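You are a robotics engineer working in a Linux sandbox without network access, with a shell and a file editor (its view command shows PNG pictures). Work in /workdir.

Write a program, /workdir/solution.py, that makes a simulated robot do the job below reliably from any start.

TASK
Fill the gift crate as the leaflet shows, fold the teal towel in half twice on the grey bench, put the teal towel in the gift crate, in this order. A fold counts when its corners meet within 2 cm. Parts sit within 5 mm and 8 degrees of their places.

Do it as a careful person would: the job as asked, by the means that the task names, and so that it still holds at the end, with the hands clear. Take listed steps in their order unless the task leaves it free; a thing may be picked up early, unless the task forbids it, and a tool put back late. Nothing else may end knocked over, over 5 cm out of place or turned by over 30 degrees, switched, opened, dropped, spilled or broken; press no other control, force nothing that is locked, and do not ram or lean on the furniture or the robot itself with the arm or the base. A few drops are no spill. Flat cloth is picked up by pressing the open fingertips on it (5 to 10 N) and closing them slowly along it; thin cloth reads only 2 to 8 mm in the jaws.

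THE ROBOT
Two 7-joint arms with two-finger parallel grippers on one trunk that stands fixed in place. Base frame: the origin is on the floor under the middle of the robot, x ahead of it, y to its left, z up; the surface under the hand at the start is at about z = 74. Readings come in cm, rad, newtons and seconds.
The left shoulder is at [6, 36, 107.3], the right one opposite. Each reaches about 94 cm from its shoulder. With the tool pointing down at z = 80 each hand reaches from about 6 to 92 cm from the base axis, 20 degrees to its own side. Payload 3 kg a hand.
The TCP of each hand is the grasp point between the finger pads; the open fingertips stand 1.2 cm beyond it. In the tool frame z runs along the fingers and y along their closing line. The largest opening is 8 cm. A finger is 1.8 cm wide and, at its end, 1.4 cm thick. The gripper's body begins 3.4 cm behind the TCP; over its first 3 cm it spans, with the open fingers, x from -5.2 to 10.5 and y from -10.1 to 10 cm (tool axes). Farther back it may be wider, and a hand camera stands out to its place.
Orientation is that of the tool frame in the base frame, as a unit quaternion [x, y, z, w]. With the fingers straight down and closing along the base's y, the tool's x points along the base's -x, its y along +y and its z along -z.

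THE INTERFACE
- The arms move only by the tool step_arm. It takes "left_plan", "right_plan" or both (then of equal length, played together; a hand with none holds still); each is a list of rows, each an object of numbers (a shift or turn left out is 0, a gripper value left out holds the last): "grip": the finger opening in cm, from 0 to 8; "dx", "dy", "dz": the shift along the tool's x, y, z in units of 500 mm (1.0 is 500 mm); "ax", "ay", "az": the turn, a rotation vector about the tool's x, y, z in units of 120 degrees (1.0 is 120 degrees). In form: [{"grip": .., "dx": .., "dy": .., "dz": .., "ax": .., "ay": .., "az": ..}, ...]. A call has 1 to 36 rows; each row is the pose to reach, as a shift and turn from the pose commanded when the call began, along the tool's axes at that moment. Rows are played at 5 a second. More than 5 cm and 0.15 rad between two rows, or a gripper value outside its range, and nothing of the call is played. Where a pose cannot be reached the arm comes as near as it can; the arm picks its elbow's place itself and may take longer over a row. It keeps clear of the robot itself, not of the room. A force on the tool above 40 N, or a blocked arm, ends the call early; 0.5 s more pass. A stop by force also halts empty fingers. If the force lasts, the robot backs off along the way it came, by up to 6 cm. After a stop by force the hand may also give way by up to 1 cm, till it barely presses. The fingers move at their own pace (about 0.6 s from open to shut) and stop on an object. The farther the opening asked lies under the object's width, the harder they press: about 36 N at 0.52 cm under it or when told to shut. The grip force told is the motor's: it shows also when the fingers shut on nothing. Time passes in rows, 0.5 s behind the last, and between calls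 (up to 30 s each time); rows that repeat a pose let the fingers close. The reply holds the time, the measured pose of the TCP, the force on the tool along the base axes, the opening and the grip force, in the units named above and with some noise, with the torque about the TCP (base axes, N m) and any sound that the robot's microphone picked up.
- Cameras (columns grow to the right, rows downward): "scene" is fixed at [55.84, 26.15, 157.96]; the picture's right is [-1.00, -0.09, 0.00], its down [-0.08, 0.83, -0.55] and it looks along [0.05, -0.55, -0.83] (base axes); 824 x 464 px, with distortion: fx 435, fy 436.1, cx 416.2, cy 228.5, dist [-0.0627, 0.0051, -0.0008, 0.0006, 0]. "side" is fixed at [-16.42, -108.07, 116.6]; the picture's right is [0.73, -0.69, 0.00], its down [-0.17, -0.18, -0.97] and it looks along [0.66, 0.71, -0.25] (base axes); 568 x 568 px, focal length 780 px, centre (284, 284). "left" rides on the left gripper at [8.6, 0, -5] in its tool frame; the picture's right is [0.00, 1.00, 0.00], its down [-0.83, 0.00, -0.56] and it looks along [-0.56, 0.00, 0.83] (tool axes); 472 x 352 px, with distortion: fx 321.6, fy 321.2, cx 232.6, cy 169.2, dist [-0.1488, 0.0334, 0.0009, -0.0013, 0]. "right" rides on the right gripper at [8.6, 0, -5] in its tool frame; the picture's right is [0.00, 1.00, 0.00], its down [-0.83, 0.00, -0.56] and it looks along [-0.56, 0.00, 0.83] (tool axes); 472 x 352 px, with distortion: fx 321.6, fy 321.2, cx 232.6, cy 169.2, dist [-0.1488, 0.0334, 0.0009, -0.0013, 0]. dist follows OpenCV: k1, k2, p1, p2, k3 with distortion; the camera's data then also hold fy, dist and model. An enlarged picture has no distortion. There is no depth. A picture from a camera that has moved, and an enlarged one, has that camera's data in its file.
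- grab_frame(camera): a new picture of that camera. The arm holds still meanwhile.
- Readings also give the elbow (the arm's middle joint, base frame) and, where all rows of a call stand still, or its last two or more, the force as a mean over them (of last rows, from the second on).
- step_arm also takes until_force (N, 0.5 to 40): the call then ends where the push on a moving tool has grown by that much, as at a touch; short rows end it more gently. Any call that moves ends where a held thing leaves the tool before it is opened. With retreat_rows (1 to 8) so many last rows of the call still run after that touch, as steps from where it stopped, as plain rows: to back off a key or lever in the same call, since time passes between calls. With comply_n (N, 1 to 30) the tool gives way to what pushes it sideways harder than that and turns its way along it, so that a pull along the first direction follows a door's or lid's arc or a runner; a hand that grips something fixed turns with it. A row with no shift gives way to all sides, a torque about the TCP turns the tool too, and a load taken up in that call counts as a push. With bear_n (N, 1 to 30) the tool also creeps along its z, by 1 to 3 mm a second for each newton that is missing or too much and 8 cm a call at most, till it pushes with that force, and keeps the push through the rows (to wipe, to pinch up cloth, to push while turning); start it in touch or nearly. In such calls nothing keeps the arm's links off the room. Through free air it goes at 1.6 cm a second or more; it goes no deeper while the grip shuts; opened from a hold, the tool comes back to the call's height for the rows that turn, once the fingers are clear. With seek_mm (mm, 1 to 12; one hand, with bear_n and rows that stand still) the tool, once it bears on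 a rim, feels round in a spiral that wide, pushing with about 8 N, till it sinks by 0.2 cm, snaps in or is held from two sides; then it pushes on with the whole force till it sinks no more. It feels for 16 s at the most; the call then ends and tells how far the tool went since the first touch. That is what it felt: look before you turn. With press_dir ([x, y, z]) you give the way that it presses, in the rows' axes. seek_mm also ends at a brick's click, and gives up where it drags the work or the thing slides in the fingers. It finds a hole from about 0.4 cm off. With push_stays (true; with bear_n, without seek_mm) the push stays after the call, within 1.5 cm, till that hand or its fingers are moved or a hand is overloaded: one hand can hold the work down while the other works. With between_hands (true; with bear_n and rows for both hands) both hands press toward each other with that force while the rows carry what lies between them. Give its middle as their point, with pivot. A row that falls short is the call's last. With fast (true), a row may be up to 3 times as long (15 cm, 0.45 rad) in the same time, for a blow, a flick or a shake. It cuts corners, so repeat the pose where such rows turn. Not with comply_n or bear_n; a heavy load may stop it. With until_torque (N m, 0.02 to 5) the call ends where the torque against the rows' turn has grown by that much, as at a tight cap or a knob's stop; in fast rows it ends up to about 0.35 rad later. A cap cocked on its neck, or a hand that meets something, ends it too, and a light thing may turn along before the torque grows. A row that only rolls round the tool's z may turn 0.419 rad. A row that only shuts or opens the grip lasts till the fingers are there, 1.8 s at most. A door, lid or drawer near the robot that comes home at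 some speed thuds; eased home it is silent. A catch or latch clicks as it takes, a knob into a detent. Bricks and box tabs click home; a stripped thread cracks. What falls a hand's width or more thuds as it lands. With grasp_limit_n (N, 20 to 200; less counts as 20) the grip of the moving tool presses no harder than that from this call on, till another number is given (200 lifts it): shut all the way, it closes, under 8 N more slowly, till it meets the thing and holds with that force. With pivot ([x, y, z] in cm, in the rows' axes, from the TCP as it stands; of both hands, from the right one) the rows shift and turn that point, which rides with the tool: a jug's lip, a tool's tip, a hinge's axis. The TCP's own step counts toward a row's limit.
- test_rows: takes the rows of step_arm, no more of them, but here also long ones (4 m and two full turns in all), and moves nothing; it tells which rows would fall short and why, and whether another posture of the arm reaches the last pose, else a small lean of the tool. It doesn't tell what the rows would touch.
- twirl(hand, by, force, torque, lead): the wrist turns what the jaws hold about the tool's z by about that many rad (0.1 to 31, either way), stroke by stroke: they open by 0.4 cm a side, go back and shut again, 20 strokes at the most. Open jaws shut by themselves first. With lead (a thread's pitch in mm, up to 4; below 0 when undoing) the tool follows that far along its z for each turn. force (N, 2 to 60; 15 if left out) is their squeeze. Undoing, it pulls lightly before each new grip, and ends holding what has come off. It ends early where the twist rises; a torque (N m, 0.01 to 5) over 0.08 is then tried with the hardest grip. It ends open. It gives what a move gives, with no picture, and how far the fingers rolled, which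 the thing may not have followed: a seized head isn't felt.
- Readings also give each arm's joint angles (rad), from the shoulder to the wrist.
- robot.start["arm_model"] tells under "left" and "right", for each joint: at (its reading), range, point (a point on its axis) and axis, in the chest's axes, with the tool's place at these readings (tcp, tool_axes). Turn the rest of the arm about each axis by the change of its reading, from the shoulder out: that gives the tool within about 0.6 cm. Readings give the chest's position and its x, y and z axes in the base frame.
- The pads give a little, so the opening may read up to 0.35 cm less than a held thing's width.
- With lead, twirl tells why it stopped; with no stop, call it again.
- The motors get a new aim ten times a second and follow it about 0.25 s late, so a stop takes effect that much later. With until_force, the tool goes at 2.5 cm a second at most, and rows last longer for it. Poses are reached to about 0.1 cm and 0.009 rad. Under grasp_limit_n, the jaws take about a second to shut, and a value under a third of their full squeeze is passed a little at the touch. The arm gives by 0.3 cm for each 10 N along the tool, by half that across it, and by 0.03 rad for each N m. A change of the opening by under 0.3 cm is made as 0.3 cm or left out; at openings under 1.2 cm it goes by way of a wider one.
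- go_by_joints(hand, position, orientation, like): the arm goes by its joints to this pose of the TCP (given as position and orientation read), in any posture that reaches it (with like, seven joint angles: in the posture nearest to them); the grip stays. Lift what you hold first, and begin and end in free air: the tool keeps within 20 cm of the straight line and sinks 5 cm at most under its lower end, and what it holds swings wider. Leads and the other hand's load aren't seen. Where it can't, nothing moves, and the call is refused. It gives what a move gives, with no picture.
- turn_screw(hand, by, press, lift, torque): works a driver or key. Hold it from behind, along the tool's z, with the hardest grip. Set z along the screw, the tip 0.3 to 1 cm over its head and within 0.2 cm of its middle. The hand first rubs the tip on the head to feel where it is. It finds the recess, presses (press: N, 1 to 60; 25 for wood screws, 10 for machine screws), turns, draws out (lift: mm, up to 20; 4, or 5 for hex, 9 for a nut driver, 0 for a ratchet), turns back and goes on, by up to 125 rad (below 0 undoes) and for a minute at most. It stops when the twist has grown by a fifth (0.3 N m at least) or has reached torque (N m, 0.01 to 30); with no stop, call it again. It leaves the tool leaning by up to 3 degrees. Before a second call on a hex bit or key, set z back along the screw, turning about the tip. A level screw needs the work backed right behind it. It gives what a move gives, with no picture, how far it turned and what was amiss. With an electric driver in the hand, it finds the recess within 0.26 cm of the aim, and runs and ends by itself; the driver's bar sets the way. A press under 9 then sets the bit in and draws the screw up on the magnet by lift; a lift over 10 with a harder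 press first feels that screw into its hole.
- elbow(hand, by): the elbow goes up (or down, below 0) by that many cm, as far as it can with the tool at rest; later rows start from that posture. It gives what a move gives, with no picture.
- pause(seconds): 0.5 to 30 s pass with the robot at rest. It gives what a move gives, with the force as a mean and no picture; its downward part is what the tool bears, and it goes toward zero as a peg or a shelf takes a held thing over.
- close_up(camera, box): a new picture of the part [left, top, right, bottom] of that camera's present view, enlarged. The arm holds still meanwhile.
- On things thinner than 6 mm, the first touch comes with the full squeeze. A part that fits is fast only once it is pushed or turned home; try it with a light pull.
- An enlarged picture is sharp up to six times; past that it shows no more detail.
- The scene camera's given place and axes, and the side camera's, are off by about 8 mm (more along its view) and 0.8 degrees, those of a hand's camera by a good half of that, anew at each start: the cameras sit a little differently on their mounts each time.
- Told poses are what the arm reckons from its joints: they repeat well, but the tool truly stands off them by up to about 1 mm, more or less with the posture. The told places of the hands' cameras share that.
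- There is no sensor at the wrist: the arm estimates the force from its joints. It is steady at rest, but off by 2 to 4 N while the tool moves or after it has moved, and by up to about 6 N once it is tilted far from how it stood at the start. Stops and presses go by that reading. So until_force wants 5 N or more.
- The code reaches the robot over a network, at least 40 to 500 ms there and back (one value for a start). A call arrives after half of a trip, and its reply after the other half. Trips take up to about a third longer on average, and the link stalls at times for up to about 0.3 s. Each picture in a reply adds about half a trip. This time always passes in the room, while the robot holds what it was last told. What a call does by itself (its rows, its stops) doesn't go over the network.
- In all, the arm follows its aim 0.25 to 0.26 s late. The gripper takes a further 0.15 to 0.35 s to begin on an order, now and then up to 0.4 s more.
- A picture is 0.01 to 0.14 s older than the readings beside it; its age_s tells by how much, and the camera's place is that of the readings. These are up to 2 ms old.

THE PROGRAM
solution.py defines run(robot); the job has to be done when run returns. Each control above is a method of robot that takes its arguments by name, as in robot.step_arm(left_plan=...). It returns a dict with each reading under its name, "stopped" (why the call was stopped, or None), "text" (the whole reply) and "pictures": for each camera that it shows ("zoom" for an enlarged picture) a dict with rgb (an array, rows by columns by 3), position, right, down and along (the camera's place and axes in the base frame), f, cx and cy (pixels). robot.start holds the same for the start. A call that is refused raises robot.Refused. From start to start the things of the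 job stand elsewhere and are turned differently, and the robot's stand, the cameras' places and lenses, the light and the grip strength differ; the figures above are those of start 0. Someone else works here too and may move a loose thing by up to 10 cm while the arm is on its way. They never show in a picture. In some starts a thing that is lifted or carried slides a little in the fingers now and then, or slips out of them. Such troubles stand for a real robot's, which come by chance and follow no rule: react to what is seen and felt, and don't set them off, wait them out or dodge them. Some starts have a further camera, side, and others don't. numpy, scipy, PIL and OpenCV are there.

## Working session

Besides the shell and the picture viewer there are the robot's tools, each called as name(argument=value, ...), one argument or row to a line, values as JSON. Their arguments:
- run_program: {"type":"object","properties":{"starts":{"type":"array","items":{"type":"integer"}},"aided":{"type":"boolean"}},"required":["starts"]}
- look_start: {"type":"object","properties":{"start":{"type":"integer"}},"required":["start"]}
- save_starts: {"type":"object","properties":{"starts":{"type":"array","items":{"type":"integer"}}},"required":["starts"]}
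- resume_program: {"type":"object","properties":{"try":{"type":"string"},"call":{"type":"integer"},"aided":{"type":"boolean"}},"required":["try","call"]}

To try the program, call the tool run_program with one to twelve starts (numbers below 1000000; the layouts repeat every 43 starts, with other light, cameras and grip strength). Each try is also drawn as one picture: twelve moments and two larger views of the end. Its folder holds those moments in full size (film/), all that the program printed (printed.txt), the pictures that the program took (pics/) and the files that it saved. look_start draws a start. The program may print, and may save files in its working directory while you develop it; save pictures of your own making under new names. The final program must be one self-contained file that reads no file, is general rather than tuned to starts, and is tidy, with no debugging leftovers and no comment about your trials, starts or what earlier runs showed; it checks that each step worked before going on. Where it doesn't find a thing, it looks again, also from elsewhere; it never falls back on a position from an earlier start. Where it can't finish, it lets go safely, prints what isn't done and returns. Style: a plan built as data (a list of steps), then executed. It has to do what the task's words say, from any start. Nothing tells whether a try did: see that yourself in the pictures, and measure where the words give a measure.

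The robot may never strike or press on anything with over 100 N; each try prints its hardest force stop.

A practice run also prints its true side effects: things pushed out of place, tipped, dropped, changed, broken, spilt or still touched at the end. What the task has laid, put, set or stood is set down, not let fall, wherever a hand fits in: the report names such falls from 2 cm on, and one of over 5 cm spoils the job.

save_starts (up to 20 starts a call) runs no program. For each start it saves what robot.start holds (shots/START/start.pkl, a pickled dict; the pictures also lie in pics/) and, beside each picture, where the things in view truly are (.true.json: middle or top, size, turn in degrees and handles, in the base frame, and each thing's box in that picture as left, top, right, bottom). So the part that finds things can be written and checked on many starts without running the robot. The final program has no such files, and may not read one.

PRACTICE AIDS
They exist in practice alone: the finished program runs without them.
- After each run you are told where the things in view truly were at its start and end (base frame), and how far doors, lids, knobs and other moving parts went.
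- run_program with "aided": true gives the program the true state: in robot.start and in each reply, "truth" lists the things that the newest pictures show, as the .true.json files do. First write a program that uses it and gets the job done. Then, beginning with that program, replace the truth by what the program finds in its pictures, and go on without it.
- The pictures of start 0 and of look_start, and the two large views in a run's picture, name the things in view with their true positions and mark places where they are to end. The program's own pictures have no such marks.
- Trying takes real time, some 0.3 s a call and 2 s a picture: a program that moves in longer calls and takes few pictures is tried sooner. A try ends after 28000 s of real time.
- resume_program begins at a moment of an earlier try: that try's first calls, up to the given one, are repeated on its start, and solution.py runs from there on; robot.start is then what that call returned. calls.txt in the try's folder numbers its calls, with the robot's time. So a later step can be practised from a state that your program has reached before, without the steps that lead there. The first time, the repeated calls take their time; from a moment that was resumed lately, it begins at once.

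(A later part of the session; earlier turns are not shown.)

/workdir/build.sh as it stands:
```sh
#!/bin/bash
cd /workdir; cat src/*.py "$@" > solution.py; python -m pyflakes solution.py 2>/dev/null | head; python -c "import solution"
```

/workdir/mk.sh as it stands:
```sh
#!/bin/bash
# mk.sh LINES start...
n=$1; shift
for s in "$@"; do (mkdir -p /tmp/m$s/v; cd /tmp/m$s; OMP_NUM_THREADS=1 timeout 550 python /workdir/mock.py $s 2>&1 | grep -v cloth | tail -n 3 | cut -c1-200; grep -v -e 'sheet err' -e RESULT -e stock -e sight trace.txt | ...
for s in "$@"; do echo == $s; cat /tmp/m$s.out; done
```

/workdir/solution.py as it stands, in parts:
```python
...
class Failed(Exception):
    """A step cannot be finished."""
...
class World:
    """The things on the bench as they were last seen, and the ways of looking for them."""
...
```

```bash
cd /workdir && cat src/g_nip.py src/i_fold.py
```

```text
# ---------------------------------------------------------------- holding cloth

# By the number of layers: how much of the edge stands up between the fingers, how much lower the
# sweeping finger goes than the resting one, and the least that the fingers read with all layers between them.
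FLAP = {1: 2.8, 2: 3.7, 4: 4.5}
DIP = {1: 0.2, 2: 0.64, 4: 1.3}
THINNEST_HOLD = {1: 0.12, 2: 0.5, 4: 0.75}
SCOOP_ROLL = {1: 7.5, 2: 11.0, 4: 18.0}     # the most that the hand rolls for it
SWEEP = 6.0                                 # the opening before a pinch
FINGER = 1.4
PRESS = 9.0
HOVER = 8.0

# How the hand may lean: its least, best and most roll about the held edge, the most pitch, and the cost of leaning.
Leeway = namedtuple("Leeway", "rolls pitch price")
TAKE, SET, LAND = Leeway((0, 0, 6), 30, 1.0), Leeway((-24, 0, 6), 30, 0.6), Leeway((-24, 24, 24), 30, 0.35)
PUSH, SWING, AIR = Leeway((0, 0, 0), 30, 0.3), Leeway((-36, 0, 36), 36, 0.15), Leeway((-54, 0, 54), 48, 0.1)
# A place of the resting fingertip; out is the bearing to the other finger, sense -1 swaps the two.
Stop = namedtuple("Stop", "tip out leeway sense", defaults=[1])
# A way to do a step: each hand's stops, what else belongs to it, and the nips once they are planned.
Option = namedtuple("Option", "cost stops details strokes", defaults=[None, None])
LEANS = np.array(list(product(range(-54, 55, 6), range(-48, 49, 6))))


class Nip(namedtuple("Nip", "tip yaw side roll pitch")):
    """A hand whose one fingertip rests while the other, at side along the tool's y, moves."""

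    def pose(self, opening=0.0, roll=0.0, lift=0.0):
        axes = tool_axes(self.yaw, self.pitch, -self.side * (self.roll + roll))
        lift += 0.9 * abs(np.sin(np.radians(self.pitch))) - FINGER * min(0.0, np.sin(np.radians(self.roll + roll)))
        return pose(self.tip + UP * lift - axes @ (0, -self.side * opening / 2, TIP), axes)

    def moved(self, shift):
        return self._replace(tip=self.tip + np.r_[shift, 0.0][:3])

    def scoop(self, layers, ease=0.0):
        """The moving finger sweeps along the bench, under the edge, to the resting one."""
        path = []
        for opening in np.linspace(SWEEP, 0, 13):
            roll = min(np.degrees((DIP[layers] - ease) / (opening + FINGER)), SCOOP_ROLL[layers])
            path.append((self.pose(max(opening, 0.3 * layers), roll), opening))
        return path

    def withdrawn(self, opening):
        """The pose with the moving finger so far off and no lower than when it was shut."""
        return self.pose(opening, max(self.roll, 0) * (min((0.5 + FINGER) / (opening + FINGER), 1) - 1))


@lru_cache(None)
def lean_frames(side, opening=0.0, scoop=0.0):
    return np.array([Nip(np.zeros(3), 0, side, roll + scoop, pitch).withdrawn(opening) for roll, pitch in LEANS])


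def leanings(hand, stop, camera_side, layers, pitches):
    """The easiest nips that the arm can make at the stop: their costs, the nips and the tool poses."""
    side = camera_side * stop.sense
    yaw, (roll, pitch), leeway = stop.out - 90 * side, LEANS.T, stop.leeway
    place = standing(stop.tip, stop.tip[2], yaw)
    tools = place @ lean_frames(side)
    spare, (least, best, most) = spare_reach(hand, tools), leeway.rolls
    if leeway not in (SWING, AIR):
        opened = place @ lean_frames(side, SWEEP)
        shut = place @ lean_frames(side, 0.0, SCOOP_ROLL[layers] * (leeway is TAKE))
        spare = np.min([spare, *spare_reach(hand, np.array([opened, pose(UP * HOVER) @ opened, shut]))], axis=0)
    costs = leeway.price * (((roll - best) / 14) ** 2 + (pitch / 20) ** 2) + np.maximum(2.5 - spare, 0) / 2
    costs += 0.3 * ((twist(hand, tools) - WRIST_MIDDLE[hand]) / WRIST_RANGE) ** 4
    usable = (spare > 0.7) & (roll >= least) & (roll <= most)
    usable &= (np.abs(pitch) <= leeway.pitch) & np.isin(pitch, pitches)
    order = sorted(np.flatnonzero(usable), key=costs.__getitem__)[:40]
    return costs[order], [Nip(stop.tip, yaw, side, *LEANS[k]) for k in order], tools[order]


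def easiest_nips(relief, stops, camera_sides, layers, pitches):
    """The cost and a nip for each hand at its stop, such that the hands keep clear of things and of each other."""
    @lru_cache(None)
    def crowding(number, k):
        nip, leeway = nips[number][k], list(stops.values())[number].leeway
        ends = nip.scoop(layers)[::12] if leeway is TAKE else [(nip.withdrawn(gap), gap) for gap in (0.0, FLAP[layers])]
        play = [(*way * heading(nip.yaw), 0.6 * (leeway is TAKE)) for way in ((-1.5, 1.5) if leeway is LAND else (0,))]
        costs = [relief.crowding(np.array([shifted(frame, shift) for shift in play]), gap).max() for frame, gap in ends]
        return max(sum(costs) - 0.8, 0) / 2

    costs, nips, tools = zip(*(leanings(hand, stop, side, layers, pitches)
                               for (hand, stop), side in zip(stops.items(), camera_sides)))
    costs = sum(np.ix_(*costs))
    if len(stops) == 2 and costs.size:
        gaps = arm_gaps(dict(zip(stops, tools)))
        costs = costs + np.where(gaps > 2, np.maximum(7 - gaps, 0) * 0.7, np.inf)
    for index in np.argsort(costs, axis=None)[:40 * len(stops) ** 2]:
        chosen = np.unravel_index(index, costs.shape)
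        cost = costs[chosen] + (sum(crowding(*pair) for pair in enumerate(chosen)) if relief else 0)
        if np.isfinite(cost):
            return cost, {hand: options[k] for hand, options, k in zip(stops, nips, chosen)}
    return np.inf, None


def plan_strokes(relief, stops, layers=1, camera_sides=None):
    """The cost and each hand's nips for its stops, with the cameras on the better sides.

    A hand that holds several layers keeps its pitch, since twisting the held edge shifts them on each other.
    """
    best = np.inf, None
    for pitches, sides in product(sorted(range(-24, 25, 6), key=abs) if layers > 1 else [LEANS[:, 1]],
                                  [camera_sides] if camera_sides else product((1, -1), repeat=len(stops))):
        cost, strokes = 0.0, {hand: [] for hand in stops}
        for k in range(len(next(iter(stops.values())))):
            price, nips = easiest_nips(relief, at_stop(stops, k), sides, layers, pitches)
            cost += price
            if cost >= best[0] or any(k and abs(twist(hand, nip.pose()) - twist(hand, strokes[hand][-1].pose())) > 170
                                      for hand, nip in nips.items()):
                break
            for hand, nip in nips.items():
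                strokes[hand].append(nip)
        else:
            best = cost, strokes
    return best


def at_stop(strokes, k):
    return {hand: nips[k] for hand, nips in strokes.items()}


def approach(nips):
    """The poses by which the open hands come above the nips; two hands do their turning well apart."""
    goals = {}
    for hand, nip in nips.items():
        above, back = nip.pose(SWEEP, lift=HOVER), (SHOULDER[hand] - nip.tip) * (1, 1, 0)
        aside = unit(back) * np.clip(length(back) - 66, 0, 10) + (0, 7 * SIGN[hand] * (len(nips) - 1), 0)
        goals[hand] = [at_height(shifted(above, aside), SAFE_Z + 3), above]
    return goals


def can_follow(world, strokes, layers):
    """Asks the robot whether its arms can do the strokes, with some room to spare between two hands."""
    goals, middle = approach(at_stop(strokes, 0)), np.mean([nips[0].tip for nips in strokes.values()], axis=0)
    for hand, nips in strokes.items():
        goals[hand] += [frame for frame, _ in nips[0].moved(0.6 * unit(middle - nips[0].tip)).scoop(layers)[::12]]
        goals[hand] += [*(nip.pose() for nip in nips[1:]), nips[-1].withdrawn(SWEEP)]
    count = max(map(len, goals.values()))
    return world.arms.can_reach({hand: goals.get(hand, [world.parking(hand)] * count) for hand in HANDS})


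def choose(world, relief, options, layers=1, tested=True):
    """The cheapest of the options that the arms can follow, with its strokes and its whole cost, or None."""
    def crossing(hand, stops):
        room = min(SIGN[hand] * (stop.tip - world.parking(other(hand))[:3, 3])[1] for stop in stops)
        return max(16 - room, 0) / 4

    options = [option._replace(cost=option.cost + crossing(*next(iter(option.stops.items()))))
               if len(option.stops) == 1 else option for option in options]
    waiting, planned, tests = sorted(options, key=lambda option: option.cost), [], 0
    while (waiting or planned) and tests < 6:
        planned.sort(key=lambda option: option.cost)
        if waiting and not (planned and planned[0].cost <= waiting[0].cost):
            option = waiting.pop(0)
            cost, strokes = plan_strokes(relief, option.stops, layers)
            planned += [option._replace(cost=option.cost + cost, strokes=strokes)] * bool(strokes)
            continue
        option, tests = planned.pop(0), tests + 1
        if not tested or can_follow(world, option.strokes, layers):
            return option
    return None


def hover(world, nips):
    """Brings the open hands above the nips; returns whether they got there."""
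    for hand in HANDS:
        if hand not in nips:
            world.park(hand)
    return not world.arms.play(world.arms.paths(approach(nips), SWEEP))


def come_down(arms, starts, clearance):
    """Lowers the open fingertips onto the cloth, which may lie so much higher than at the poses."""
    for lift, options in ((clearance + 2, {}), (clearance, dict(shift=0.7))):
        above = {hand: [shifted(start, UP * lift)] for hand, start in starts.items()}
        if arms.play(arms.paths(above, SWEEP, **options), until_force=12):
            break
    rows = round(4 + 3 * clearance)
    arms.play({hand: [(start, SWEEP)] * rows for hand, start in starts.items()}, starts, bear_n=PRESS)


def pinch(arms, nips, layers, clearance=0.3):
    """Presses the fingertips on the cloth and closes them; where one catches on the bench, once more with less dip."""
    for ease in (0.0, 0.15):
        paths = {hand: nip.scoop(layers, ease) for hand, nip in nips.items()}
        starts = {hand: path[0][0] for hand, path in paths.items()}
        come_down(arms, starts, clearance)
        if not arms.play({hand: path + path[-1:] * 3 for hand, path in paths.items()}, starts, bear_n=PRESS):
            return holding(arms, nips) and min(arms.width(hand) for hand in nips) > THINNEST_HOLD[layers]
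    return False


def holding(arms, hands):
    return all(0.12 < arms.width(hand) < 3 for hand in hands)


def carry(arms, strokes, shift=2.5):
    """Takes the held cloth through the nips; returns whether it came along."""
    for nips in zip(*strokes.values()):
        for hand in strokes:
            arms.raise_elbow(hand)
        if arms.play(arms.paths({hand: [nip.pose()] for hand, nip in zip(strokes, nips)}, shift=shift)):
            return False
    return holding(arms, strokes)


def release(arms, nips, opening=SWEEP):
    """Moves one finger of each hand away so that the edge sinks flat, and lifts the hands."""
    gaps = (*np.linspace(1.2, opening, 8), opening)
    paths = {hand: [(nip.withdrawn(gap), gap) for gap in gaps] for hand, nip in nips.items()}
    lead = arms.paths({hand: [path[0][0]] for hand, path in paths.items()}, 1.2)
    arms.play({hand: lead[hand][:-1] + path for hand, path in paths.items()})
    arms.play(arms.paths({hand: [shifted(path[-1][0], UP * HOVER)] for hand, path in paths.items()}, shift=1.6))
    part_hands(arms, nips)


def part_hands(arms, hands):
    """Takes two hands that have worked side by side away from each other."""
    if len(hands) == 2:
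        away = unit((arms.pose("left") - arms.pose("right"))[:3, 3] * (1, 1, 0))
        arms.play(arms.paths({hand: [shifted(arms.pose(hand), 2 * UP + away * (3 if hand == "left" else -9))]
                              for hand in hands}))


def put_down(world, hands):
    """Lowers whatever the hands still hold over the free bench, and lets go."""
    arms = world.arms
    for hand in hands:
        arms.raise_elbow(hand)
    way = world.site[:2, 3] - np.mean([arms.pose(hand)[:2, 3] for hand in hands], axis=0)
    if any(holding(arms, [hand]) and arms.pose(hand)[2, 3] > BENCH_Z + 6 for hand in hands):
        arms.play(arms.paths({hand: [shifted(arms.pose(hand), np.append(way, 0))] for hand in hands}))
        low = {hand: [at_height(arms.pose(hand), min(arms.pose(hand)[2, 3], BENCH_Z + 6))] for hand in hands}
        arms.play(arms.paths(low), until_force=12)
        world.towel_spot = world.site[:2, 3]
    arms.play({hand: [(arms.pose(hand), SWEEP)] for hand in hands})
    arms.play(arms.paths({hand: [shifted(arms.pose(hand), UP * HOVER)] for hand in hands}))
    part_hands(arms, hands)


# ---------------------------------------------------------------- folding the towel and putting it away

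# Folding: the share of the way across, and the height of the fingertips.
FOLD_PATH = ((0.0, 2.8), (0.15, 6.8), (0.5, 12.0), (0.8, 8.0))
BEYOND = {1: 0.1, 2: 0.9}                   # layers: how much farther than the mirror image the fingers go
SKEW = 0.85                                 # the second fold pushes its inner layer out, so the first sets it back
LEAD = 0.37                                 # the second fold's flap trails toward the crease, so it is led away
OFF_CENTRE = 1.0                            # several layers are held this much nearer to their loose corners
RUN_IN = 30.0                               # this far from its bay, the towel leaves the hand room beside the crate
# Drawing the towel over the crate's wall: how far the fingertips are short of their last place, and their height.
STOW_PATH = ((22.0, 3.5), (18.0, 8.0), (11.0, 8.0), (6.0, 7.2), (2.5, 4.8), (0.0, 2.2))
# How far apart the corners may be seen to lie: on the bench, where they have yet to be carried, and in the crate.
MOST_SPREAD = {0.0: 1.8, CRATE_FLOOR: 1.85}
# A hand takes an edge so far aside of the point that lies at this share of its length.
Hold = namedtuple("Hold", "share aside")


def see_sheet(world, layers, floor=0.0):
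    """The towel's outline with its corners set exactly, if it lies as a neat rectangle of so many layers."""
    outline, view = see_towel(world, layers, floor)
    if not outline.is_neat(layers):
        raise Spoiled(f"the towel does not lie neatly in {layers} layers")
    seen = [seen_corner(view, outline.corners, k, layers, floor) for k in range(4)]
    outline.corners = np.array([rough if corner is None else corner for rough, corner in zip(outline.corners, seen)])
    return outline


def outward(corners, k):
    """The outward direction of the side that begins at this corner."""
    return normal_of(unit(corners[(k + 1) % 4] - corners[k % 4]))


def on_free_bench(world, points, margin=2.5):
    x, y, _ = apply(invert(world.front), [lifted(point, 0) for point in points]).T
    return x.min() > margin and y.min() > 12.5 and y.max() < 62


def fold_stops(corners, k, hold, layers, drag):
    """The stops that take this side to the opposite one, after pulling the towel some way along."""
    out, far = outward(corners, k), outward(corners, k + 2)
    taken, met = (1 - hold.share) * corners[[k, k - 1]] + hold.share * corners[[k - 3, k - 2]]
    pin = taken - FLAP[layers] * out - hold.aside * normal_of(out)
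    landing = met + (BEYOND[layers] - FLAP[layers]) * far + hold.aside * normal_of(far) + drag * out
    start = pin + drag * out
    stops = [Stop(lifted(pin, 0.4 * layers), bearing(out), TAKE), Stop(lifted(pin, 2.0), bearing(out), SET)]
    stops += [Stop(lifted(start + (landing - start) * share, z), bearing(out), SWING) for share, z in FOLD_PATH]
    return stops + [Stop(lifted(landing + back * out, 0.8 + 0.8 * layers + z), bearing(far), LAND, -1)
                    for back, z in ((1.2, 2.2), (0.0, 0.0))]


def fold_holds(world, corners, layers, open_side):
    """The sides that can be folded over, with the hands' holds."""
    for k in range(4):
        along = -normal_of(outward(corners, k))
        if layers == 1:
            for way in (1, -1):
                if way * along @ world.site[:2, 1] < 0.6:
                    yield k, dict(zip(HANDS, [Hold(0, INSET), Hold(1, -INSET)][::way]))
        elif abs(along @ open_side) > 0.7 and (world.skew is None or outward(corners, k) @ world.skew < 0):
            for hand in HANDS:
                yield k, {hand: Hold(0.5, OFF_CENTRE * np.sign(along @ open_side))}


def fold_options(world, corners, layers, open_side):
    """The ways to fold the towel, each with its corners afterwards and the direction of its open side."""
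    for (k, holds), drag in product(fold_holds(world, corners, layers, open_side), (0, 4, 8, 12)):
        out = outward(corners, k)
        folded = corners + drag * out
        for near, far in ((k, k - 1), ((k + 1) % 4, (k + 2) % 4)):
            folded[near] = (folded[near] + folded[far]) / 2
        if not on_free_bench(world, folded):
            continue
        cost = drag / 3 + (1 + out @ world.site[:2, 0] if layers == 1 else (1 + out @ world.front[:2, 1]) / 2)
        stops = {hand: fold_stops(corners, k, hold, layers, drag) for hand, hold in holds.items()}
        yield Option(cost, stops, (folded, outward(corners, k + 2)))


def sight_edge(views, stops, edge, layers):
    """How the hands must shift for the towel's edge to be so far beyond their stops, or None if it is not near."""
    shifts = {}
    for hand, stop in stops.items():
        out = heading(stop.out)
        spot = stop.tip[:2] + edge * out
        shift = edge_shift(views, spot - 2 * normal_of(out), spot + 2 * normal_of(out), out, layers, 0.0)
        if shift is None:
            return None
        shifts[hand] = shift * out
    return shifts


def take_edge(world, option, layers):
    """Pinches all layers at the option's first stops; returns its strokes, shifted to where the edge was, or None."""
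    arms = world.arms
    if not hover(world, at_stop(option.strokes, 0)):
        return None
    shifts = sight_edge([world.look(hand) for hand in option.stops], at_stop(option.stops, 0), FLAP[layers], layers)
    if not shifts:
        return None
    strokes = {hand: [nip.moved(shifts[hand]) for nip in nips] for hand, nips in option.strokes.items()}
    nips = at_stop(strokes, 0)
    if pinch(arms, nips, layers):
        return strokes
    release(arms, nips)
    return None


def skews_for(world, relief, fold):
    """How each hand sets the top layer askew in the first fold, to suit the easiest second fold."""
    (folded, far), world.skew = fold.details, None
    across = normal_of(far)
    longer = folded + 1.5 * np.outer(np.sign((folded - folded.mean(0)) @ across), across)
    second = choose(world, relief, fold_options(world, longer, 2, far), 2, False)
    world.skew = SKEW * (second.details[1] if second else across)
    return {hand: world.skew + 0.8 * SKEW * far * np.sign((stops[-1].tip[:2] - folded.mean(0)) @ world.skew)
            for hand, stops in fold.stops.items()}


def fold_towel(world, layers):
    """Checks that the towel lies neatly in so many layers, and folds it in half."""
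    arms = world.arms
    for _ in range(4):
        corners, relief = see_sheet(world, layers).corners, Relief(world, None, 12)
        fold = choose(world, relief, fold_options(world, corners, layers, world.open_sides.get(1)), layers)
        if fold is None:
            raise Spoiled("the towel cannot be folded where it lies")
        skews = skews_for(world, relief, fold) if layers == 1 else dict.fromkeys(HANDS, LEAD * world.open_sides[1])
        strokes = take_edge(world, fold, layers)
        if strokes is None:
            continue
        swing = {hand: nips[1:4] + [nip.moved(share * skews[hand]) for nip, (share, _) in zip(nips[4:], FOLD_PATH[2:])]
                 for hand, nips in strokes.items()}
        if carry(arms, swing, 2.0):
            views = [world.look(hand) for hand in strokes]
            shifts = sight_edge(views, at_stop(fold.stops, -1), FLAP[layers] - BEYOND[layers], layers)
            landing = {hand: [nip.moved(skews[hand] + (shifts[hand] if shifts else 0)) for nip in nips[-2:]]
                       for hand, nips in (fold.strokes if shifts else strokes).items()}
            if carry(arms, landing, 1.5):
                release(arms, at_stop(landing, -1))
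                world.towel_spot, world.open_sides[layers] = fold.details[0].mean(0), fold.details[1]
                return
        put_down(world, strokes)
    raise Spoiled("the towel's edge cannot be taken")


def check_corners(world, floor=0.0):
    """Measures from close by how well the four loose corners meet."""
    corners, relief = see_sheet(world, 4, floor).corners, Relief(world, None, 12)
    sides = [max((outward(corners, k) for k in range(4)), key=side.dot) for side in world.open_sides.values()]
    way = bearing(-sides[0] - sides[1])
    corner = standing(max(corners, key=(sides[0] + sides[1]).dot), BENCH_Z + floor, way + 135)
    looks = [(way, (88, 78)), (way, (63, 70, 55))] + [(way + aside, (27, 35, 45)) for aside in (-35, 35) if not floor]
    views = [enlarged_view(world, relief, apply(corner, (-1.6, -1.6, 1.2)), *look) for look in looks]
    if any(views[:2]):
        spread = corner_spread(corner, views[0], views[1] or views[0], *views[2:])
        if spread > MOST_SPREAD[floor]:
            raise Inexact(f"the towel's corners lie {spread:.1f} cm apart")


def to_bay(world, corners):
    """The number of the folded towel's spine, the bearing at which it enters the bay, and the motion to there."""
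    k = min(range(4), key=lambda k: outward(corners, k) @ world.open_sides[2])
    way = yaw_of(world.crate.pose) + (90 if world.crate.pose[:2, 0] @ world.front[:2, 0] < 0 else -90)
    bay = apply(world.crate.pose, (*BAY.mean(0), 0))[:2] - 0.4 * heading(way)
    return k, way, Motion(corners.mean(0), wrap(way - bearing(outward(corners, k))), bay)


def line_up_towel(world):
    """Pushes the folded towel to the crate's side, spine foremost, since a long pull would fan its layers out."""
    world.park(other(world.packer))
    world.relocate_crate(world.packer)
    for _ in range(4):
        outline = see_sheet(world, 4)
        _, way, (centre, turn, bay) = to_bay(world, outline.corners)
        goal = bay - RUN_IN * heading(way)
        if length(goal - centre) < 1.5 and abs(turn) < 8:
            return
        options = [option for share, cost in ((1.0, 0), (0.5, 4))
                   for option in shove_options(world, outline, Motion(centre, share * turn, goal), cost)]
        pushing = choose(world, Relief(world, None, 12), options, 4)
        if pushing is None:
            return
        turning = about("z", shove(world, pushing))[:2, :2]
        world.open_sides = {fold: turning @ side for fold, side in world.open_sides.items()}


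def stow_options(world, corners):
    """The ways to draw the folded towel into its bay by its spine."""
    k, way, motion = to_bay(world, corners)
    out = outward(corners, k)
    aside = OFF_CENTRE * np.sign(world.open_sides[1] @ normal_of(out)) * normal_of(out)
    pin = (corners[k] + corners[(k + 1) % 4]) / 2 - FLAP[4] * out + aside
    stops = [Stop(lifted(pin, 1.5), bearing(out), TAKE), Stop(lifted(pin, 3.5), bearing(out), SET)]
    stops += [Stop(lifted(motion.of(pin) - back * heading(way), CRATE_FLOOR + z), way, SWING if back else SET)
              for back, z in STOW_PATH]
    return [Option(0.0, {hand: stops}) for hand in HANDS if abs(motion.turn) < 40]


def stow_towel(world):
    """Carries the folded towel into the crate."""
    arms = world.arms
    world.park(other(world.packer))
    world.relocate_crate(world.packer)
    for _ in range(4):
        stowing = choose(world, Relief(world, None, 12), stow_options(world, see_sheet(world, 4).corners), 4)
        if stowing is None:
            raise Spoiled("the folded towel cannot be taken where it lies")
        strokes = take_edge(world, stowing, 4)
        if strokes is None:
            continue
        (hand, raising), (_, lowering) = *strokes.items(), *stowing.strokes.items()
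        if not (carry(arms, {hand: raising[1:2] + lowering[2:3]}, 1.5) and carry(arms, {hand: lowering[3:]}, 1.3)):
            put_down(world, [hand])
            raise Spoiled("the towel slipped on the way")
        release(arms, {hand: lowering[-1]}, FLAP[4])
        world.towel_spot = apply(world.crate.pose, (*BAY.mean(0), 0))[:2]
        return
    raise Spoiled("the folded towel cannot be taken")


def check_towel(world):
    """Looks whether the towel lies folded and wholly inside its bay."""
    corners = see_sheet(world, 4, CRATE_FLOOR).corners
    inside = apply(invert(world.crate.pose), [lifted(corner, 0) for corner in corners])[:, :2]
    if (inside < BAY[0] - 0.5).any() or (inside > BAY[1] + 0.5).any():
        raise Spoiled("the towel does not lie inside the crate")
```

```bash
cd /workdir && cat dev/drop.py; cat dev/only.py; cat src/z_run.py
```

```text
_mv=Arms.move; _br=bring; DR={}
def bring(world,relief,part,move,hold):
    if 'rng' not in DR: DR['rng']=np.random.default_rng(int(abs(world.arms.robot.start['left_position'][0])*100)); DR['who']=set(DR['rng'].choice(list(PARTS)[1:],NDROP,replace=False))
    DR['now']=part.name in DR['who']; DR['who'].discard(part.name); DR['w']=move.width
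    return _br(world,relief,part,move,hold)
def _move(s,hand,*frames,**k):
    if DR.get('now') and len(frames)>2:
        DR['now']=False; P=s.paths({hand:frames},None,3.2)[hand]; n=max(1,int(len(P)*DR['rng'].uniform(.0,.75)))
        say('  DROP at',n,'of',len(P)); s.play({hand:P[:n]+[(f,min(8,DR['w']+1)) for f,_ in P[n:n+3]]}); s.grip(hand,0); return 'dropped'
    return _mv(s,hand,*frames,**k)
Arms.move=_move
NDROP=3
PLAN=[s for s in PLAN if s.action not in (pack,check_packing)]; MOST_REDOS=1
# ---------------------------------------------------------------- the plan

Step = namedtuple("Step", "goal action arguments", defaults=[()])
SPREAD = Step("spread the towel", spread_towel)
PLAN = [
    Step("find the things", World.survey),
    *(Step(f"put the {name} in its place", pack, (name,)) for name in PARTS),
    Step("check the filled crate", check_packing),
    Step("choose a place for folding", prepare_bench),
    SPREAD,
    Step("fold the towel in half", fold_towel, (1,)),
    Step("fold it in half again", fold_towel, (2,)),
    Step("push the towel to the crate's side", line_up_towel),
    Step("check that its corners meet", check_corners),
    Step("put the towel in the crate", stow_towel),
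    Step("check that it lies inside", check_towel),
    Step("check that its corners still meet", check_corners, (CRATE_FLOOR,)),
]
MOST_REDOS = 6                              # how often a spoiled fold is spread out and begun again


def execute(world, plan):
    """Does the steps in their order; returns what went wrong and the steps that are not done."""
    number, redos, flaws = 0, 0, []
    while number < len(plan):
        try:
            plan[number].action(world, *plan[number].arguments)
        except (Spoiled, Failed, world.arms.robot.Refused) as trouble:
            if isinstance(trouble, Spoiled) and redos < MOST_REDOS:
                number, redos = plan.index(SPREAD), redos + 1
                continue
            flaws.append(str(trouble))
            if not isinstance(trouble, Inexact):
                break
        number += 1
    return flaws, plan[number:]


def clear_hands(world):
    """Sets down whatever the hands still hold, and takes them out of the way."""
    arms = world.arms
    for hand in HANDS:
        if arms.readings[hand + "_finger_force"] > 5:
            arms.move(hand, at_height(arms.pose(hand), BENCH_Z + 2), shift=0.8, until_force=8)
            arms.grip(hand, min(arms.width(hand) + 2, 8))
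    for hand in HANDS:
        world.park(hand)


def run(robot):
    world = World(Arms(robot))
    try:
        flaws, undone = execute(world, PLAN)
    finally:
        clear_hands(world)
    for flaw in flaws:
        print(f"Trouble: {flaw}.")
    print("Not done: " + "; ".join(step.goal for step in undone) if undone else "All steps were carried out.")
```

```bash
cd /workdir && cat > dev/packonly.py <<'EOF'

PLAN=PLAN[:[s.goal for s in PLAN].index('check the filled crate')+1]
_lk=World.look
def _look2(w,h):
    if CTX['t']>1100: raise Failed('dev time cap')
    return _lk(w,h)
World.look=_look2
EOF
./build.sh dev/hook.py dev/drop.py dev/packonly.py && python - <<'EOF'
import solution as S
print([s.goal for s in S.PLAN][-2:], S.PLAN[1].action)
EOF
time ./mk.sh 60 3 | grep -v STOP | head -40
```

```text
['put the soap carton in its place', 'check the filled crate'] <function pack at 0x7f92ee4eb100>
== 3
   release soap carton [-0.01 -0.01  0.42] tilt 0.1 t 270
All steps were carried out.
calls 209 pics 60 65s
gift card c0.2 w6.0 [ 0.35  0.   -3.  ] tw7 l0 tw-6 l0 direct dz0.0
hand crea c4.8 w4.4 [0.35 0.   0.  ] tw-2 l0 tw14 l0 direct dz1.2
lotion bo c1.9 w3.2 [ 0.  0. -3.] tw-23 l18 tw24 l18 direct dz0.0
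body wash c1.9 w3.2 [ 0.  0. -3.] tw-1 l8 tw-69 l9 direct dz0.0
  DROP at 1 of 17
  LOST body wash 0.0
  LOCATED body wash crate xy [  7.54 -20.22   9.89] axis [ 0. -0.  1.] tilt 0  LOG 25
body wash c1.9 w3.2 [ 0.  0. -3.] tw-7 l8 tw-69 l9 direct dz0.0
shampoo b c1.4 w3.2 [ 0.  0. -3.] tw1 l0 tw76 l0 direct dz0.0
nail brus c3.0 w2.0 [ 0.    1.35 -0.9 ] tw-74 l17 tw-90 l18 direct dz0.0
  DROP at 8 of 12
  LOST nail brus 0.0
  LOCATED nail brus crate xy [  1.23 -11.99   9.93] axis [0. 0. 1.] tilt 0  LOG 38
nail brus c2.2 w2.0 [ 0.   0.  -0.6] tw-87 l0 tw88 l0 direct dz0.0
lip balm c0.2 w1.9 [ 0.   0.  -1.8] tw-6 l0 tw5 l0 direct dz0.0
scent rol c0.7 w1.9 [ 0.   0.  -2.1] tw8 l0 tw53 l0 direct dz0.0
  DROP at 5 of 16
  LOST scent rol 0.0
  LOCATED scent rol crate xy [-6.53 -9.01 12.34] axis [ 0. -0.  1.] tilt 0  LOG 51
scent rol c0.6 w1.9 [ 0.35  0.   -1.5 ] tw-2 l0 tw53 l0 direct dz0.0
soap cart c2.6 w2.2 [ 0.   0.  -0.6] tw-80 l0 tw75 l0 direct dz0.4
end
real	1m5.633s
user	1m4.637s
sys	0m0.997s
```

run_program(
  starts=[170,171,172,175,180,183,195,197],
  aided=true,
)

```text
start 170: the program ran to its end; ended at 467 s after 219 calls; force stops 0; side effects: none; picture: runs/078_start170/film.png
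truly, at the start (base frame, cm): gift crate middle [53.8, -20.5, 76.5], turned -90.0 degrees; small shampoo bottle middle [57.9, -42.7, 78.8], turned -90.0 degrees; small body wash bottle middle [63.6, -39.5, 78.8], turned -90.0 degrees; small lotion bottle middle [57.9, -36.3, 78.8], turned -90.0 degrees; hand cream jar middle [41.2, -36.8, 76.6], turned -90.0 degrees; guest soap carton middle [52.2, -39.5, 77.5], turned -90.0 degrees; lip balm middle [41.2, -43.5, 77.7], turned -90.0 degrees; scent roller middle [47.0, -35.3, 78.4], turned -90.0 degrees; nail brush carton middle [47.0, -42.0, 77.0], turned -90.0 degrees; gift card middle [68.9, -39.5, 78.9], turned -90.0 degrees; teal towel middle [57.5, 10.3, 76.1], its own corners [[52.5, 5.3, 75.7], [54.3, 13.2, 74.2], [50.1, 10.2, 74.3], [70.4, 3.8, 74.4]], 23% lying open; grey bench top [73.5, -33.5, 74.0], turned -90.0 degrees; gift crate top [47.3, -20.5, 74.6], turned -90.0 degrees; toiletries holder middle [54.1, -39.5, 75.7], turned -90.0 degrees
truly, at the end (base frame, cm): gift crate middle [53.7, -20.6, 76.5], turned -91.0 degrees; small shampoo bottle middle [66.4, -12.7, 79.4], turned 9.0 degrees; small body wash bottle middle [66.1, -17.6, 79.4], turned -141.0 degrees; small lotion bottle middle [66.1, -22.5, 79.4], turned -27.0 degrees; hand cream jar middle [66.1, -28.1, 77.2], turned -48.0 degrees; guest soap carton middle [60.3, -13.8, 78.1], turned 89.0 degrees; lip balm middle [60.3, -18.9, 78.3], turned -76.0 degrees; scent roller middle [60.2, -22.6, 79.0], turned 13.0 degrees; nail brush carton middle [60.1, -27.7, 77.6], turned -90.0 degrees; gift card middle [70.2, -20.8, 81.3], turned -91.0 degrees; teal towel middle [57.5, 10.3, 76.1], its own corners [[52.5, 5.3, 75.7], [54.3,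 13.2, 74.2], [50.1, 10.2, 74.3], [70.4, 3.8, 74.4]], 23% lying open; grey bench top [73.5, -33.5, 74.0], turned -90.0 degrees; gift crate top [47.2, -20.5, 74.6], turned -91.0 degrees; toiletries holder middle [54.1, -39.4, 75.7], turned -90.0 degrees
All steps were carried out.

start 171: the program ran to its end; ended at 446 s after 240 calls; force stops 0; side effects: none; picture: runs/078_start171/film.png
truly, at the start (base frame, cm): gift crate middle [48.4, -18.5, 76.5], turned -94.0 degrees; small shampoo bottle middle [52.9, -42.7, 78.8], turned -90.0 degrees; small body wash bottle middle [58.6, -39.5, 78.8], turned -90.0 degrees; small lotion bottle middle [52.9, -36.3, 78.8], turned -90.0 degrees; hand cream jar middle [36.2, -36.8, 76.6], turned -90.0 degrees; guest soap carton middle [47.2, -39.5, 77.5], turned -90.0 degrees; lip balm middle [36.2, -43.5, 77.7], turned -90.0 degrees; scent roller middle [42.0, -35.3, 78.4], turned -90.0 degrees; nail brush carton middle [46.4, -48.5, 76.6], turned -90.0 degrees; gift card middle [63.9, -39.5, 78.9], turned -90.0 degrees; teal towel middle [44.4, 12.4, 76.3], its own corners [[37.7, 9.5, 76.5], [42.9, 16.8, 74.3], [37.3, 14.5, 74.3], [54.5, 3.1, 74.3]], 24% lying open; grey bench top [68.5, -33.5, 74.0], turned -90.0 degrees; gift crate top [41.9, -18.1, 74.6], turned -94.0 degrees; toiletries holder middle [49.1, -39.5, 75.7], turned -90.0 degrees; gift set leaflet middle [80.0, -24.0, 87.3], turned -87.0 degrees
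truly, at the end (base frame, cm): gift crate middle [47.8, -18.3, 76.5], turned -93.0 degrees; small shampoo bottle middle [60.6, -10.8, 79.4], turned -69.0 degrees; small body wash bottle middle [60.4, -15.8, 79.4], turned -145.0 degrees; small lotion bottle middle [60.1, -20.7, 79.4], turned -32.0 degrees; hand cream jar middle [60.0, -26.4, 77.2], turned 4.0 degrees; guest soap carton middle [54.5, -11.7, 78.1], turned 87.0 degrees; lip balm middle [54.3, -16.9, 78.3], turned -77.0 degrees; scent roller middle [54.1, -20.6, 79.0], turned -37.0 degrees; nail brush carton middle [53.9, -25.8, 77.6], turned 87.0 degrees; gift card middle [64.3, -19.2, 81.3], turned -93.0 degrees; teal towel middle [44.4, 12.4, 76.3], its own corners [[37.7, 9.5, 76.5], [42.9, 16.8, 74.3], [37.3, 14.5, 74.3], [54.5, 3.1, 74.3]], 24% lying open; grey bench top [68.5, -33.5, 74.0], turned -90.0 degrees; gift crate top [41.3, -18.0, 74.6], turned -93.0 degrees; toiletries holder middle [49.1, -39.5, 75.7], turned -90.0 degrees
All steps were carried out.

start 172: the program ran to its end; ended at 479 s after 255 calls; force stops 0; side effects: none; picture: runs/078_start172/film.png
truly, at the start (base frame, cm): gift crate middle [63.9, -24.0, 76.5], turned -94.0 degrees; small shampoo bottle middle [67.9, -47.7, 78.8], turned -90.0 degrees; small body wash bottle middle [73.6, -44.5, 78.8], turned -90.0 degrees; small lotion bottle middle [67.9, -41.3, 78.8], turned -90.0 degrees; hand cream jar middle [51.2, -41.8, 76.6], turned -90.0 degrees; guest soap carton middle [62.2, -44.5, 77.5], turned -90.0 degrees; lip balm middle [56.9, -46.6, 77.7], turned -167.0 degrees; scent roller middle [57.0, -40.3, 78.4], turned -90.0 degrees; nail brush carton middle [58.1, -53.3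, 76.6], turned 151.0 degrees; gift card middle [78.9, -44.5, 78.9], turned -90.0 degrees; teal towel middle [64.5, 0.4, 76.1], its own corners [[57.9, -1.8, 77.0], [63.5, 4.5, 74.2], [56.6, 4.3, 74.3], [73.5, -10.3, 74.3]], 25% lying open; grey bench top [83.5, -38.5, 74.0], turned -90.0 degrees; gift crate top [57.4, -23.5, 74.6], turned -94.0 degrees; toiletries holder middle [64.1, -44.5, 75.7], turned -90.0 degrees
truly, at the end (base frame, cm): gift crate middle [63.9, -24.0, 76.5], turned -94.0 degrees; small shampoo bottle middle [77.0, -16.9, 79.4], turned 7.0 degrees; small body wash bottle middle [76.5, -21.7, 79.4], turned -144.0 degrees; small lotion bottle middle [76.2, -26.6, 79.4], turned -26.0 degrees; hand cream jar middle [75.9, -32.2, 77.2], turned -76.0 degrees; guest soap carton middle [62.1, -44.4, 77.5], turned -90.0 degrees; lip balm middle [70.4, -22.7, 78.3], turned 113.0 degrees; scent roller middle [53.5, -36.9, 75.0], turned -91.0 degrees; nail brush carton middle [69.8, -31.6, 77.6], turned -94.0 degrees; gift card middle [80.4, -25.2, 81.3], turned -94.0 degrees; teal towel middle [64.5, 0.4, 76.1], its own corners [[57.9, -1.8, 77.0], [63.5, 4.5, 74.2], [56.6, 4.3, 74.3], [73.5, -10.3, 74.3]], 25% lying open; gift crate top [57.4, -23.5, 74.6], turned -94.0 degrees; toiletries holder middle [64.0, -44.4, 75.7], turned -90.0 degrees
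Trouble: the scent roller cannot be brought into its place.
Not done: put the scent roller in its place; put the soap carton in its place; check the filled crate

start 175: the program ran to its end; ended at 685 s after 320 calls; force stops 0; side effects: none; picture: runs/078_start175/film.png
truly, at the start (base frame, cm): gift crate middle [60.0, -24.7, 76.5], turned -87.0 degrees; small shampoo bottle middle [62.9, -47.7, 78.8], turned -90.0 degrees; small body wash bottle middle [68.6, -44.5, 78.8], turned -90.0 degrees; small lotion bottle middle [62.9, -41.3, 78.8], turned -90.0 degrees; hand cream jar middle [46.2, -41.8, 76.6], turned -90.0 degrees; guest soap carton middle [57.2, -44.5, 77.5], turned -90.0 degrees; lip balm middle [51.3, -52.9, 77.3], turned 103.0 degrees; scent roller middle [52.0, -40.3, 78.4], turned -90.0 degrees; nail brush carton middle [52.0, -47.0, 77.0], turned -90.0 degrees; gift card middle [73.9, -44.5, 78.9], turned -90.0 degrees; teal towel middle [53.1, 9.6, 76.1], its own corners [[46.1, 5.9, 75.2], [50.8, 12.8, 74.2], [46.1, 13.9, 74.3], [65.5, 2.2, 74.3]], 24% lying open; grey bench top [78.5, -38.5, 74.0], turned -90.0 degrees; gift crate top [53.5, -25.0, 74.6], turned -87.0 degrees; toiletries holder middle [59.1, -44.5, 75.7], turned -90.0 degrees
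truly, at the end (base frame, cm): gift crate middle [59.7, -24.6, 76.5], turned -87.0 degrees; small shampoo bottle middle [71.8, -16.0, 79.4], turned 19.0 degrees; small body wash bottle middle [72.1, -20.7, 79.4], turned 139.0 degrees; small lotion bottle middle [72.3, -25.6, 79.4], turned -20.0 degrees; hand cream jar middle [72.6, -31.4, 77.2], turned -66.0 degrees; guest soap carton middle [65.9, -17.3, 78.1], turned 93.0 degrees; lip balm middle [66.1, -22.5, 78.3], turned 143.0 degrees; scent roller middle [67.8, -23.4, 77.9], turned -25.0 degrees; nail brush carton middle [66.7, -31.3, 77.6], turned -87.0 degrees; gift card middle [76.3, -23.8, 81.3], turned -87.0 degrees; teal towel middle [53.1, 9.6, 76.1], its own corners [[46.1, 5.9, 75.2], [50.8, 12.8, 74.2], [46.1, 13.9, 74.3], [65.5, 2.2, 74.3]], 24% lying open; grey bench top [78.5, -38.5, 74.0], turned -90.0 degrees; gift crate top [53.3, -25.0, 74.6], turned -87.0 degrees; toiletries holder middle [59.1, -44.5, 75.7], turned -90.0 degrees
Trouble: the scent roller cannot be brought into its place.
Not done: check the filled crate

start 180: the program ran to its end; ended at 581 s after 286 calls; force stops 0; side effects: none; picture: runs/078_start180/film.png
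truly, at the start (base frame, cm): gift crate middle [73.6, -18.8, 76.5], turned -92.0 degrees; small shampoo bottle middle [77.9, -42.7, 78.8], turned -90.0 degrees; small body wash bottle middle [83.6, -39.5, 78.8], turned -90.0 degrees; small lotion bottle middle [77.9, -36.3, 78.8], turned -90.0 degrees; hand cream jar middle [61.2, -36.8, 76.6], turned -90.0 degrees; guest soap carton middle [72.2, -39.5, 77.5], turned -90.0 degrees; lip balm middle [59.3, -48.2, 77.3], turned 131.0 degrees; scent roller middle [67.0, -35.3, 78.4], turned -90.0 degrees; nail brush carton middle [67.0, -42.0, 77.0], turned -90.0 degrees; gift card middle [88.9, -39.5, 78.9], turned -90.0 degrees; teal towel middle [72.9, 10.3, 76.2], its own corners [[68.0, 4.9, 76.0], [70.1, 13.2, 74.2], [64.9, 10.4, 74.3], [85.8, 5.0, 74.3]], 23% lying open; grey bench top [93.5, -33.5, 74.0], turned -90.0 degrees; gift crate top [67.1, -18.6, 74.6], turned -92.0 degrees; toiletries holder middle [74.1, -39.5, 75.7], turned -90.0 degrees
truly, at the end (base frame, cm): gift crate middle [73.6, -18.8, 76.5], turned -92.0 degrees; small shampoo bottle middle [86.3, -11.2, 79.4], turned -36.0 degrees; small body wash bottle middle [86.1, -16.1, 79.4], turned -41.0 degrees; small lotion bottle middle [86.1, -20.9, 79.4], turned -24.0 degrees; hand cream jar middle [85.9, -26.6, 77.2], turned -74.0 degrees; guest soap carton middle [72.3, -39.5, 77.5], turned -91.0 degrees; lip balm middle [80.1, -17.4, 78.3], turned -161.0 degrees; scent roller middle [69.2, -31.0, 75.0], turned -96.0 degrees; nail brush carton middle [79.8, -26.1, 77.6], turned -92.0 degrees; gift card middle [90.1, -19.4, 81.3], turned -93.0 degrees; teal towel middle [72.9, 10.3, 76.2], its own corners [[68.0, 4.9, 76.0], [70.1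, 13.2, 74.2], [64.9, 10.4, 74.3], [85.8, 5.0, 74.3]], 23% lying open; grey bench top [93.5, -33.5, 74.0], turned -90.0 degrees; gift crate top [67.1, -18.6, 74.6], turned -92.0 degrees
Trouble: the scent roller cannot be brought into its place.
Not done: put the scent roller in its place; put the soap carton in its place; check the filled crate

start 183: the program ran to its end; ended at 400 s after 190 calls; force stops 0; side effects: none; picture: runs/078_start183/film.png
truly, at the start (base frame, cm): gift crate middle [60.1, -19.5, 76.5], turned -90.0 degrees; small shampoo bottle middle [62.9, -42.7, 78.8], turned -90.0 degrees; small body wash bottle middle [68.6, -39.5, 78.8], turned -90.0 degrees; small lotion bottle middle [62.9, -36.3, 78.8], turned -90.0 degrees; hand cream jar middle [40.1, -37.6, 76.2], turned -62.0 degrees; guest soap carton middle [57.2, -39.5, 77.5], turned -90.0 degrees; lip balm middle [52.0, -41.2, 77.7], turned 98.0 degrees; scent roller middle [52.0, -35.3, 78.4], turned -90.0 degrees; nail brush carton middle [46.3, -47.9, 76.6], turned -13.0 degrees; gift card middle [73.9, -39.5, 78.9], turned -90.0 degrees; teal towel middle [59.9, 5.2, 76.1], its own corners [[54.9, -0.2, 75.9], [56.9, 8.3, 74.2], [52.3, 4.7, 74.3], [72.3, -1.6, 74.4]], 24% lying open; grey bench top [78.5, -33.5, 74.0], turned -90.0 degrees; gift crate top [53.6, -19.5, 74.6], turned -90.0 degrees; toiletries holder middle [59.1, -39.5, 75.7], turned -90.0 degrees
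truly, at the end (base frame, cm): gift crate middle [60.1, -19.6, 76.5], turned -90.0 degrees; small shampoo bottle middle [66.6, -32.3, 76.3], turned -91.0 degrees; small body wash bottle middle [72.6, -16.5, 79.4], turned -168.0 degrees; small lotion bottle middle [72.6, -21.4, 79.4], turned -27.0 degrees; hand cream jar middle [72.6, -27.1, 77.2], turned -48.0 degrees; guest soap carton middle [57.2, -39.5, 77.5], turned -90.0 degrees; lip balm middle [52.0, -41.2, 77.7], turned 98.0 degrees; scent roller middle [52.0, -35.3, 78.4], turned -90.0 degrees; nail brush carton middle [46.3, -47.9, 76.6], turned -13.0 degrees; gift card middle [76.7, -19.7, 81.3], turned -91.0 degrees; teal towel middle [59.9, 5.2, 76.1], its own corners [[54.9, -0.2, 75.9], [56.9, 8.3, 74.2], [52.3, 4.7, 74.3], [72.3, -1.6, 74.4]], 24% lying open; grey bench top [78.5, -33.5, 74.0], turned -90.0 degrees; gift crate top [53.6, -19.5, 74.6], turned -90.0 degrees; toiletries holder middle [59.1, -39.5, 75.7], turned -90.0 degrees
Trouble: the shampoo bottle cannot be brought into its place.
Not done: put the shampoo bottle in its place; put the nail brush carton in its place; put the lip balm in its place; put the scent roller in its place; put the soap carton in its place; check the filled crate

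start 195: the program ran to its end; ended at 597 s after 324 calls; force stops 0; side effects: none; picture: runs/078_start195/film.png
truly, at the start (base frame, cm): gift crate middle [53.2, -18.8, 76.5], turned 94.0 degrees; small shampoo bottle middle [52.9, -42.7, 78.8], turned -90.0 degrees; small body wash bottle middle [58.6, -39.5, 78.8], turned -90.0 degrees; small lotion bottle middle [52.9, -36.3, 78.8], turned -90.0 degrees; hand cream jar middle [36.2, -36.8, 76.6], turned -90.0 degrees; guest soap carton middle [47.2, -39.5, 77.5], turned -90.0 degrees; lip balm middle [43.5, -47.5, 77.3], turned -144.0 degrees; scent roller middle [42.0, -35.3, 78.4], turned -90.0 degrees; nail brush carton middle [42.0, -42.0, 77.0], turned -90.0 degrees; gift card middle [63.9, -39.5, 78.9], turned -90.0 degrees; teal towel middle [53.3, 12.1, 76.2], its own corners [[46.5, 9.5, 77.3], [52.4, 16.5, 74.2], [45.9, 14.2, 74.3], [61.2, 1.0, 74.3]], 24% lying open; grey bench top [68.5, -33.5, 74.0], turned -90.0 degrees; gift crate top [59.7, -18.4, 74.6], turned 94.0 degrees; toiletries holder middle [49.0, -39.5, 75.7], turned -90.0 degrees; gift set leaflet middle [83.9, -27.5, 87.3], turned -89.0 degrees
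truly, at the end (base frame, cm): gift crate middle [53.2, -18.9, 76.5], turned 94.0 degrees; small shampoo bottle middle [41.3, -27.8, 79.4], turned 10.0 degrees; small body wash bottle middle [41.0, -22.9, 79.4], turned -131.0 degrees; small lotion bottle middle [40.6, -18.0, 79.4], turned -40.0 degrees; hand cream jar middle [40.3, -12.3, 77.2], turned -63.0 degrees; guest soap carton middle [47.2, -26.3, 78.1], turned 94.0 degrees; lip balm middle [46.8, -20.9, 78.3], turned -111.0 degrees; scent roller middle [46.5, -17.5, 79.0], turned 105.0 degrees; nail brush carton middle [46.2, -12.3, 77.6], turned -86.0 degrees; gift card middle [36.6, -20.0, 81.3], turned -86.0 degrees; teal towel middle [53.3, 12.1, 76.2], its own corners [[46.5, 9.5, 77.3], [52.4, 16.5, 74.2], [45.9, 14.2, 74.3], [61.2, 1.0, 74.3]], 24% lying open; grey bench top [68.5, -33.5, 74.0], turned -90.0 degrees; gift crate top [59.7, -18.4, 74.6], turned 94.0 degrees; toiletries holder middle [49.2, -39.5, 75.7], turned -90.0 degrees
All steps were carried out.

start 197: the program ran to its end; ended at 443 s after 255 calls; force stops 0; side effects: none; picture: runs/078_start197/film.png
truly, at the start (base frame, cm): gift crate middle [68.8, -14.3, 76.5], turned -92.0 degrees; small shampoo bottle middle [72.9, -37.7, 78.8], turned -90.0 degrees; small body wash bottle middle [78.6, -34.5, 78.8], turned -90.0 degrees; small lotion bottle middle [72.9, -31.3, 78.8], turned -90.0 degrees; hand cream jar middle [56.2, -31.8, 76.6], turned -90.0 degrees; guest soap carton middle [67.2, -34.5, 77.5], turned -90.0 degrees; lip balm middle [55.8, -42.9, 77.3], turned -123.0 degrees; scent roller middle [62.0, -30.3, 78.4], turned -90.0 degrees; nail brush carton middle [62.0, -37.0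, 77.0], turned -90.0 degrees; gift card middle [83.9, -34.5, 78.9], turned -90.0 degrees; teal towel middle [65.9, 15.5, 76.1], its own corners [[59.7, 12.2, 75.9], [63.7, 19.2, 74.2], [58.6, 16.9, 74.3], [76.6, 5.6, 74.4]], 24% lying open; grey bench top [88.5, -28.5, 74.0], turned -90.0 degrees; gift crate top [62.3, -14.0, 74.6], turned -92.0 degrees; toiletries holder middle [69.0, -34.5, 75.7], turned -90.0 degrees
truly, at the end (base frame, cm): gift crate middle [68.8, -14.4, 76.5], turned -92.0 degrees; small shampoo bottle middle [81.6, -6.7, 79.4], turned -139.0 degrees; small body wash bottle middle [81.5, -11.6, 79.4], turned 146.0 degrees; small lotion bottle middle [81.2, -16.5, 79.4], turned -23.0 degrees; hand cream jar middle [81.0, -22.3, 77.2], turned -81.0 degrees; guest soap carton middle [75.5, -7.7, 78.1], turned -92.0 degrees; lip balm middle [75.4, -13.0, 78.3], turned -99.0 degrees; scent roller middle [75.2, -16.5, 79.0], turned -43.0 degrees; nail brush carton middle [75.0, -21.7, 77.6], turned -92.0 degrees; gift card middle [85.4, -15.0, 81.3], turned -92.0 degrees; teal towel middle [65.9, 15.5, 76.1], its own corners [[59.7, 12.2, 75.9], [63.7, 19.2, 74.2], [58.6, 16.9, 74.3], [76.6, 5.6, 74.4]], 24% lying open; grey bench top [88.5, -28.5, 74.0], turned -90.0 degrees; gift crate top [62.3, -14.1, 74.6], turned -92.0 degrees
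All steps were carried out.
```

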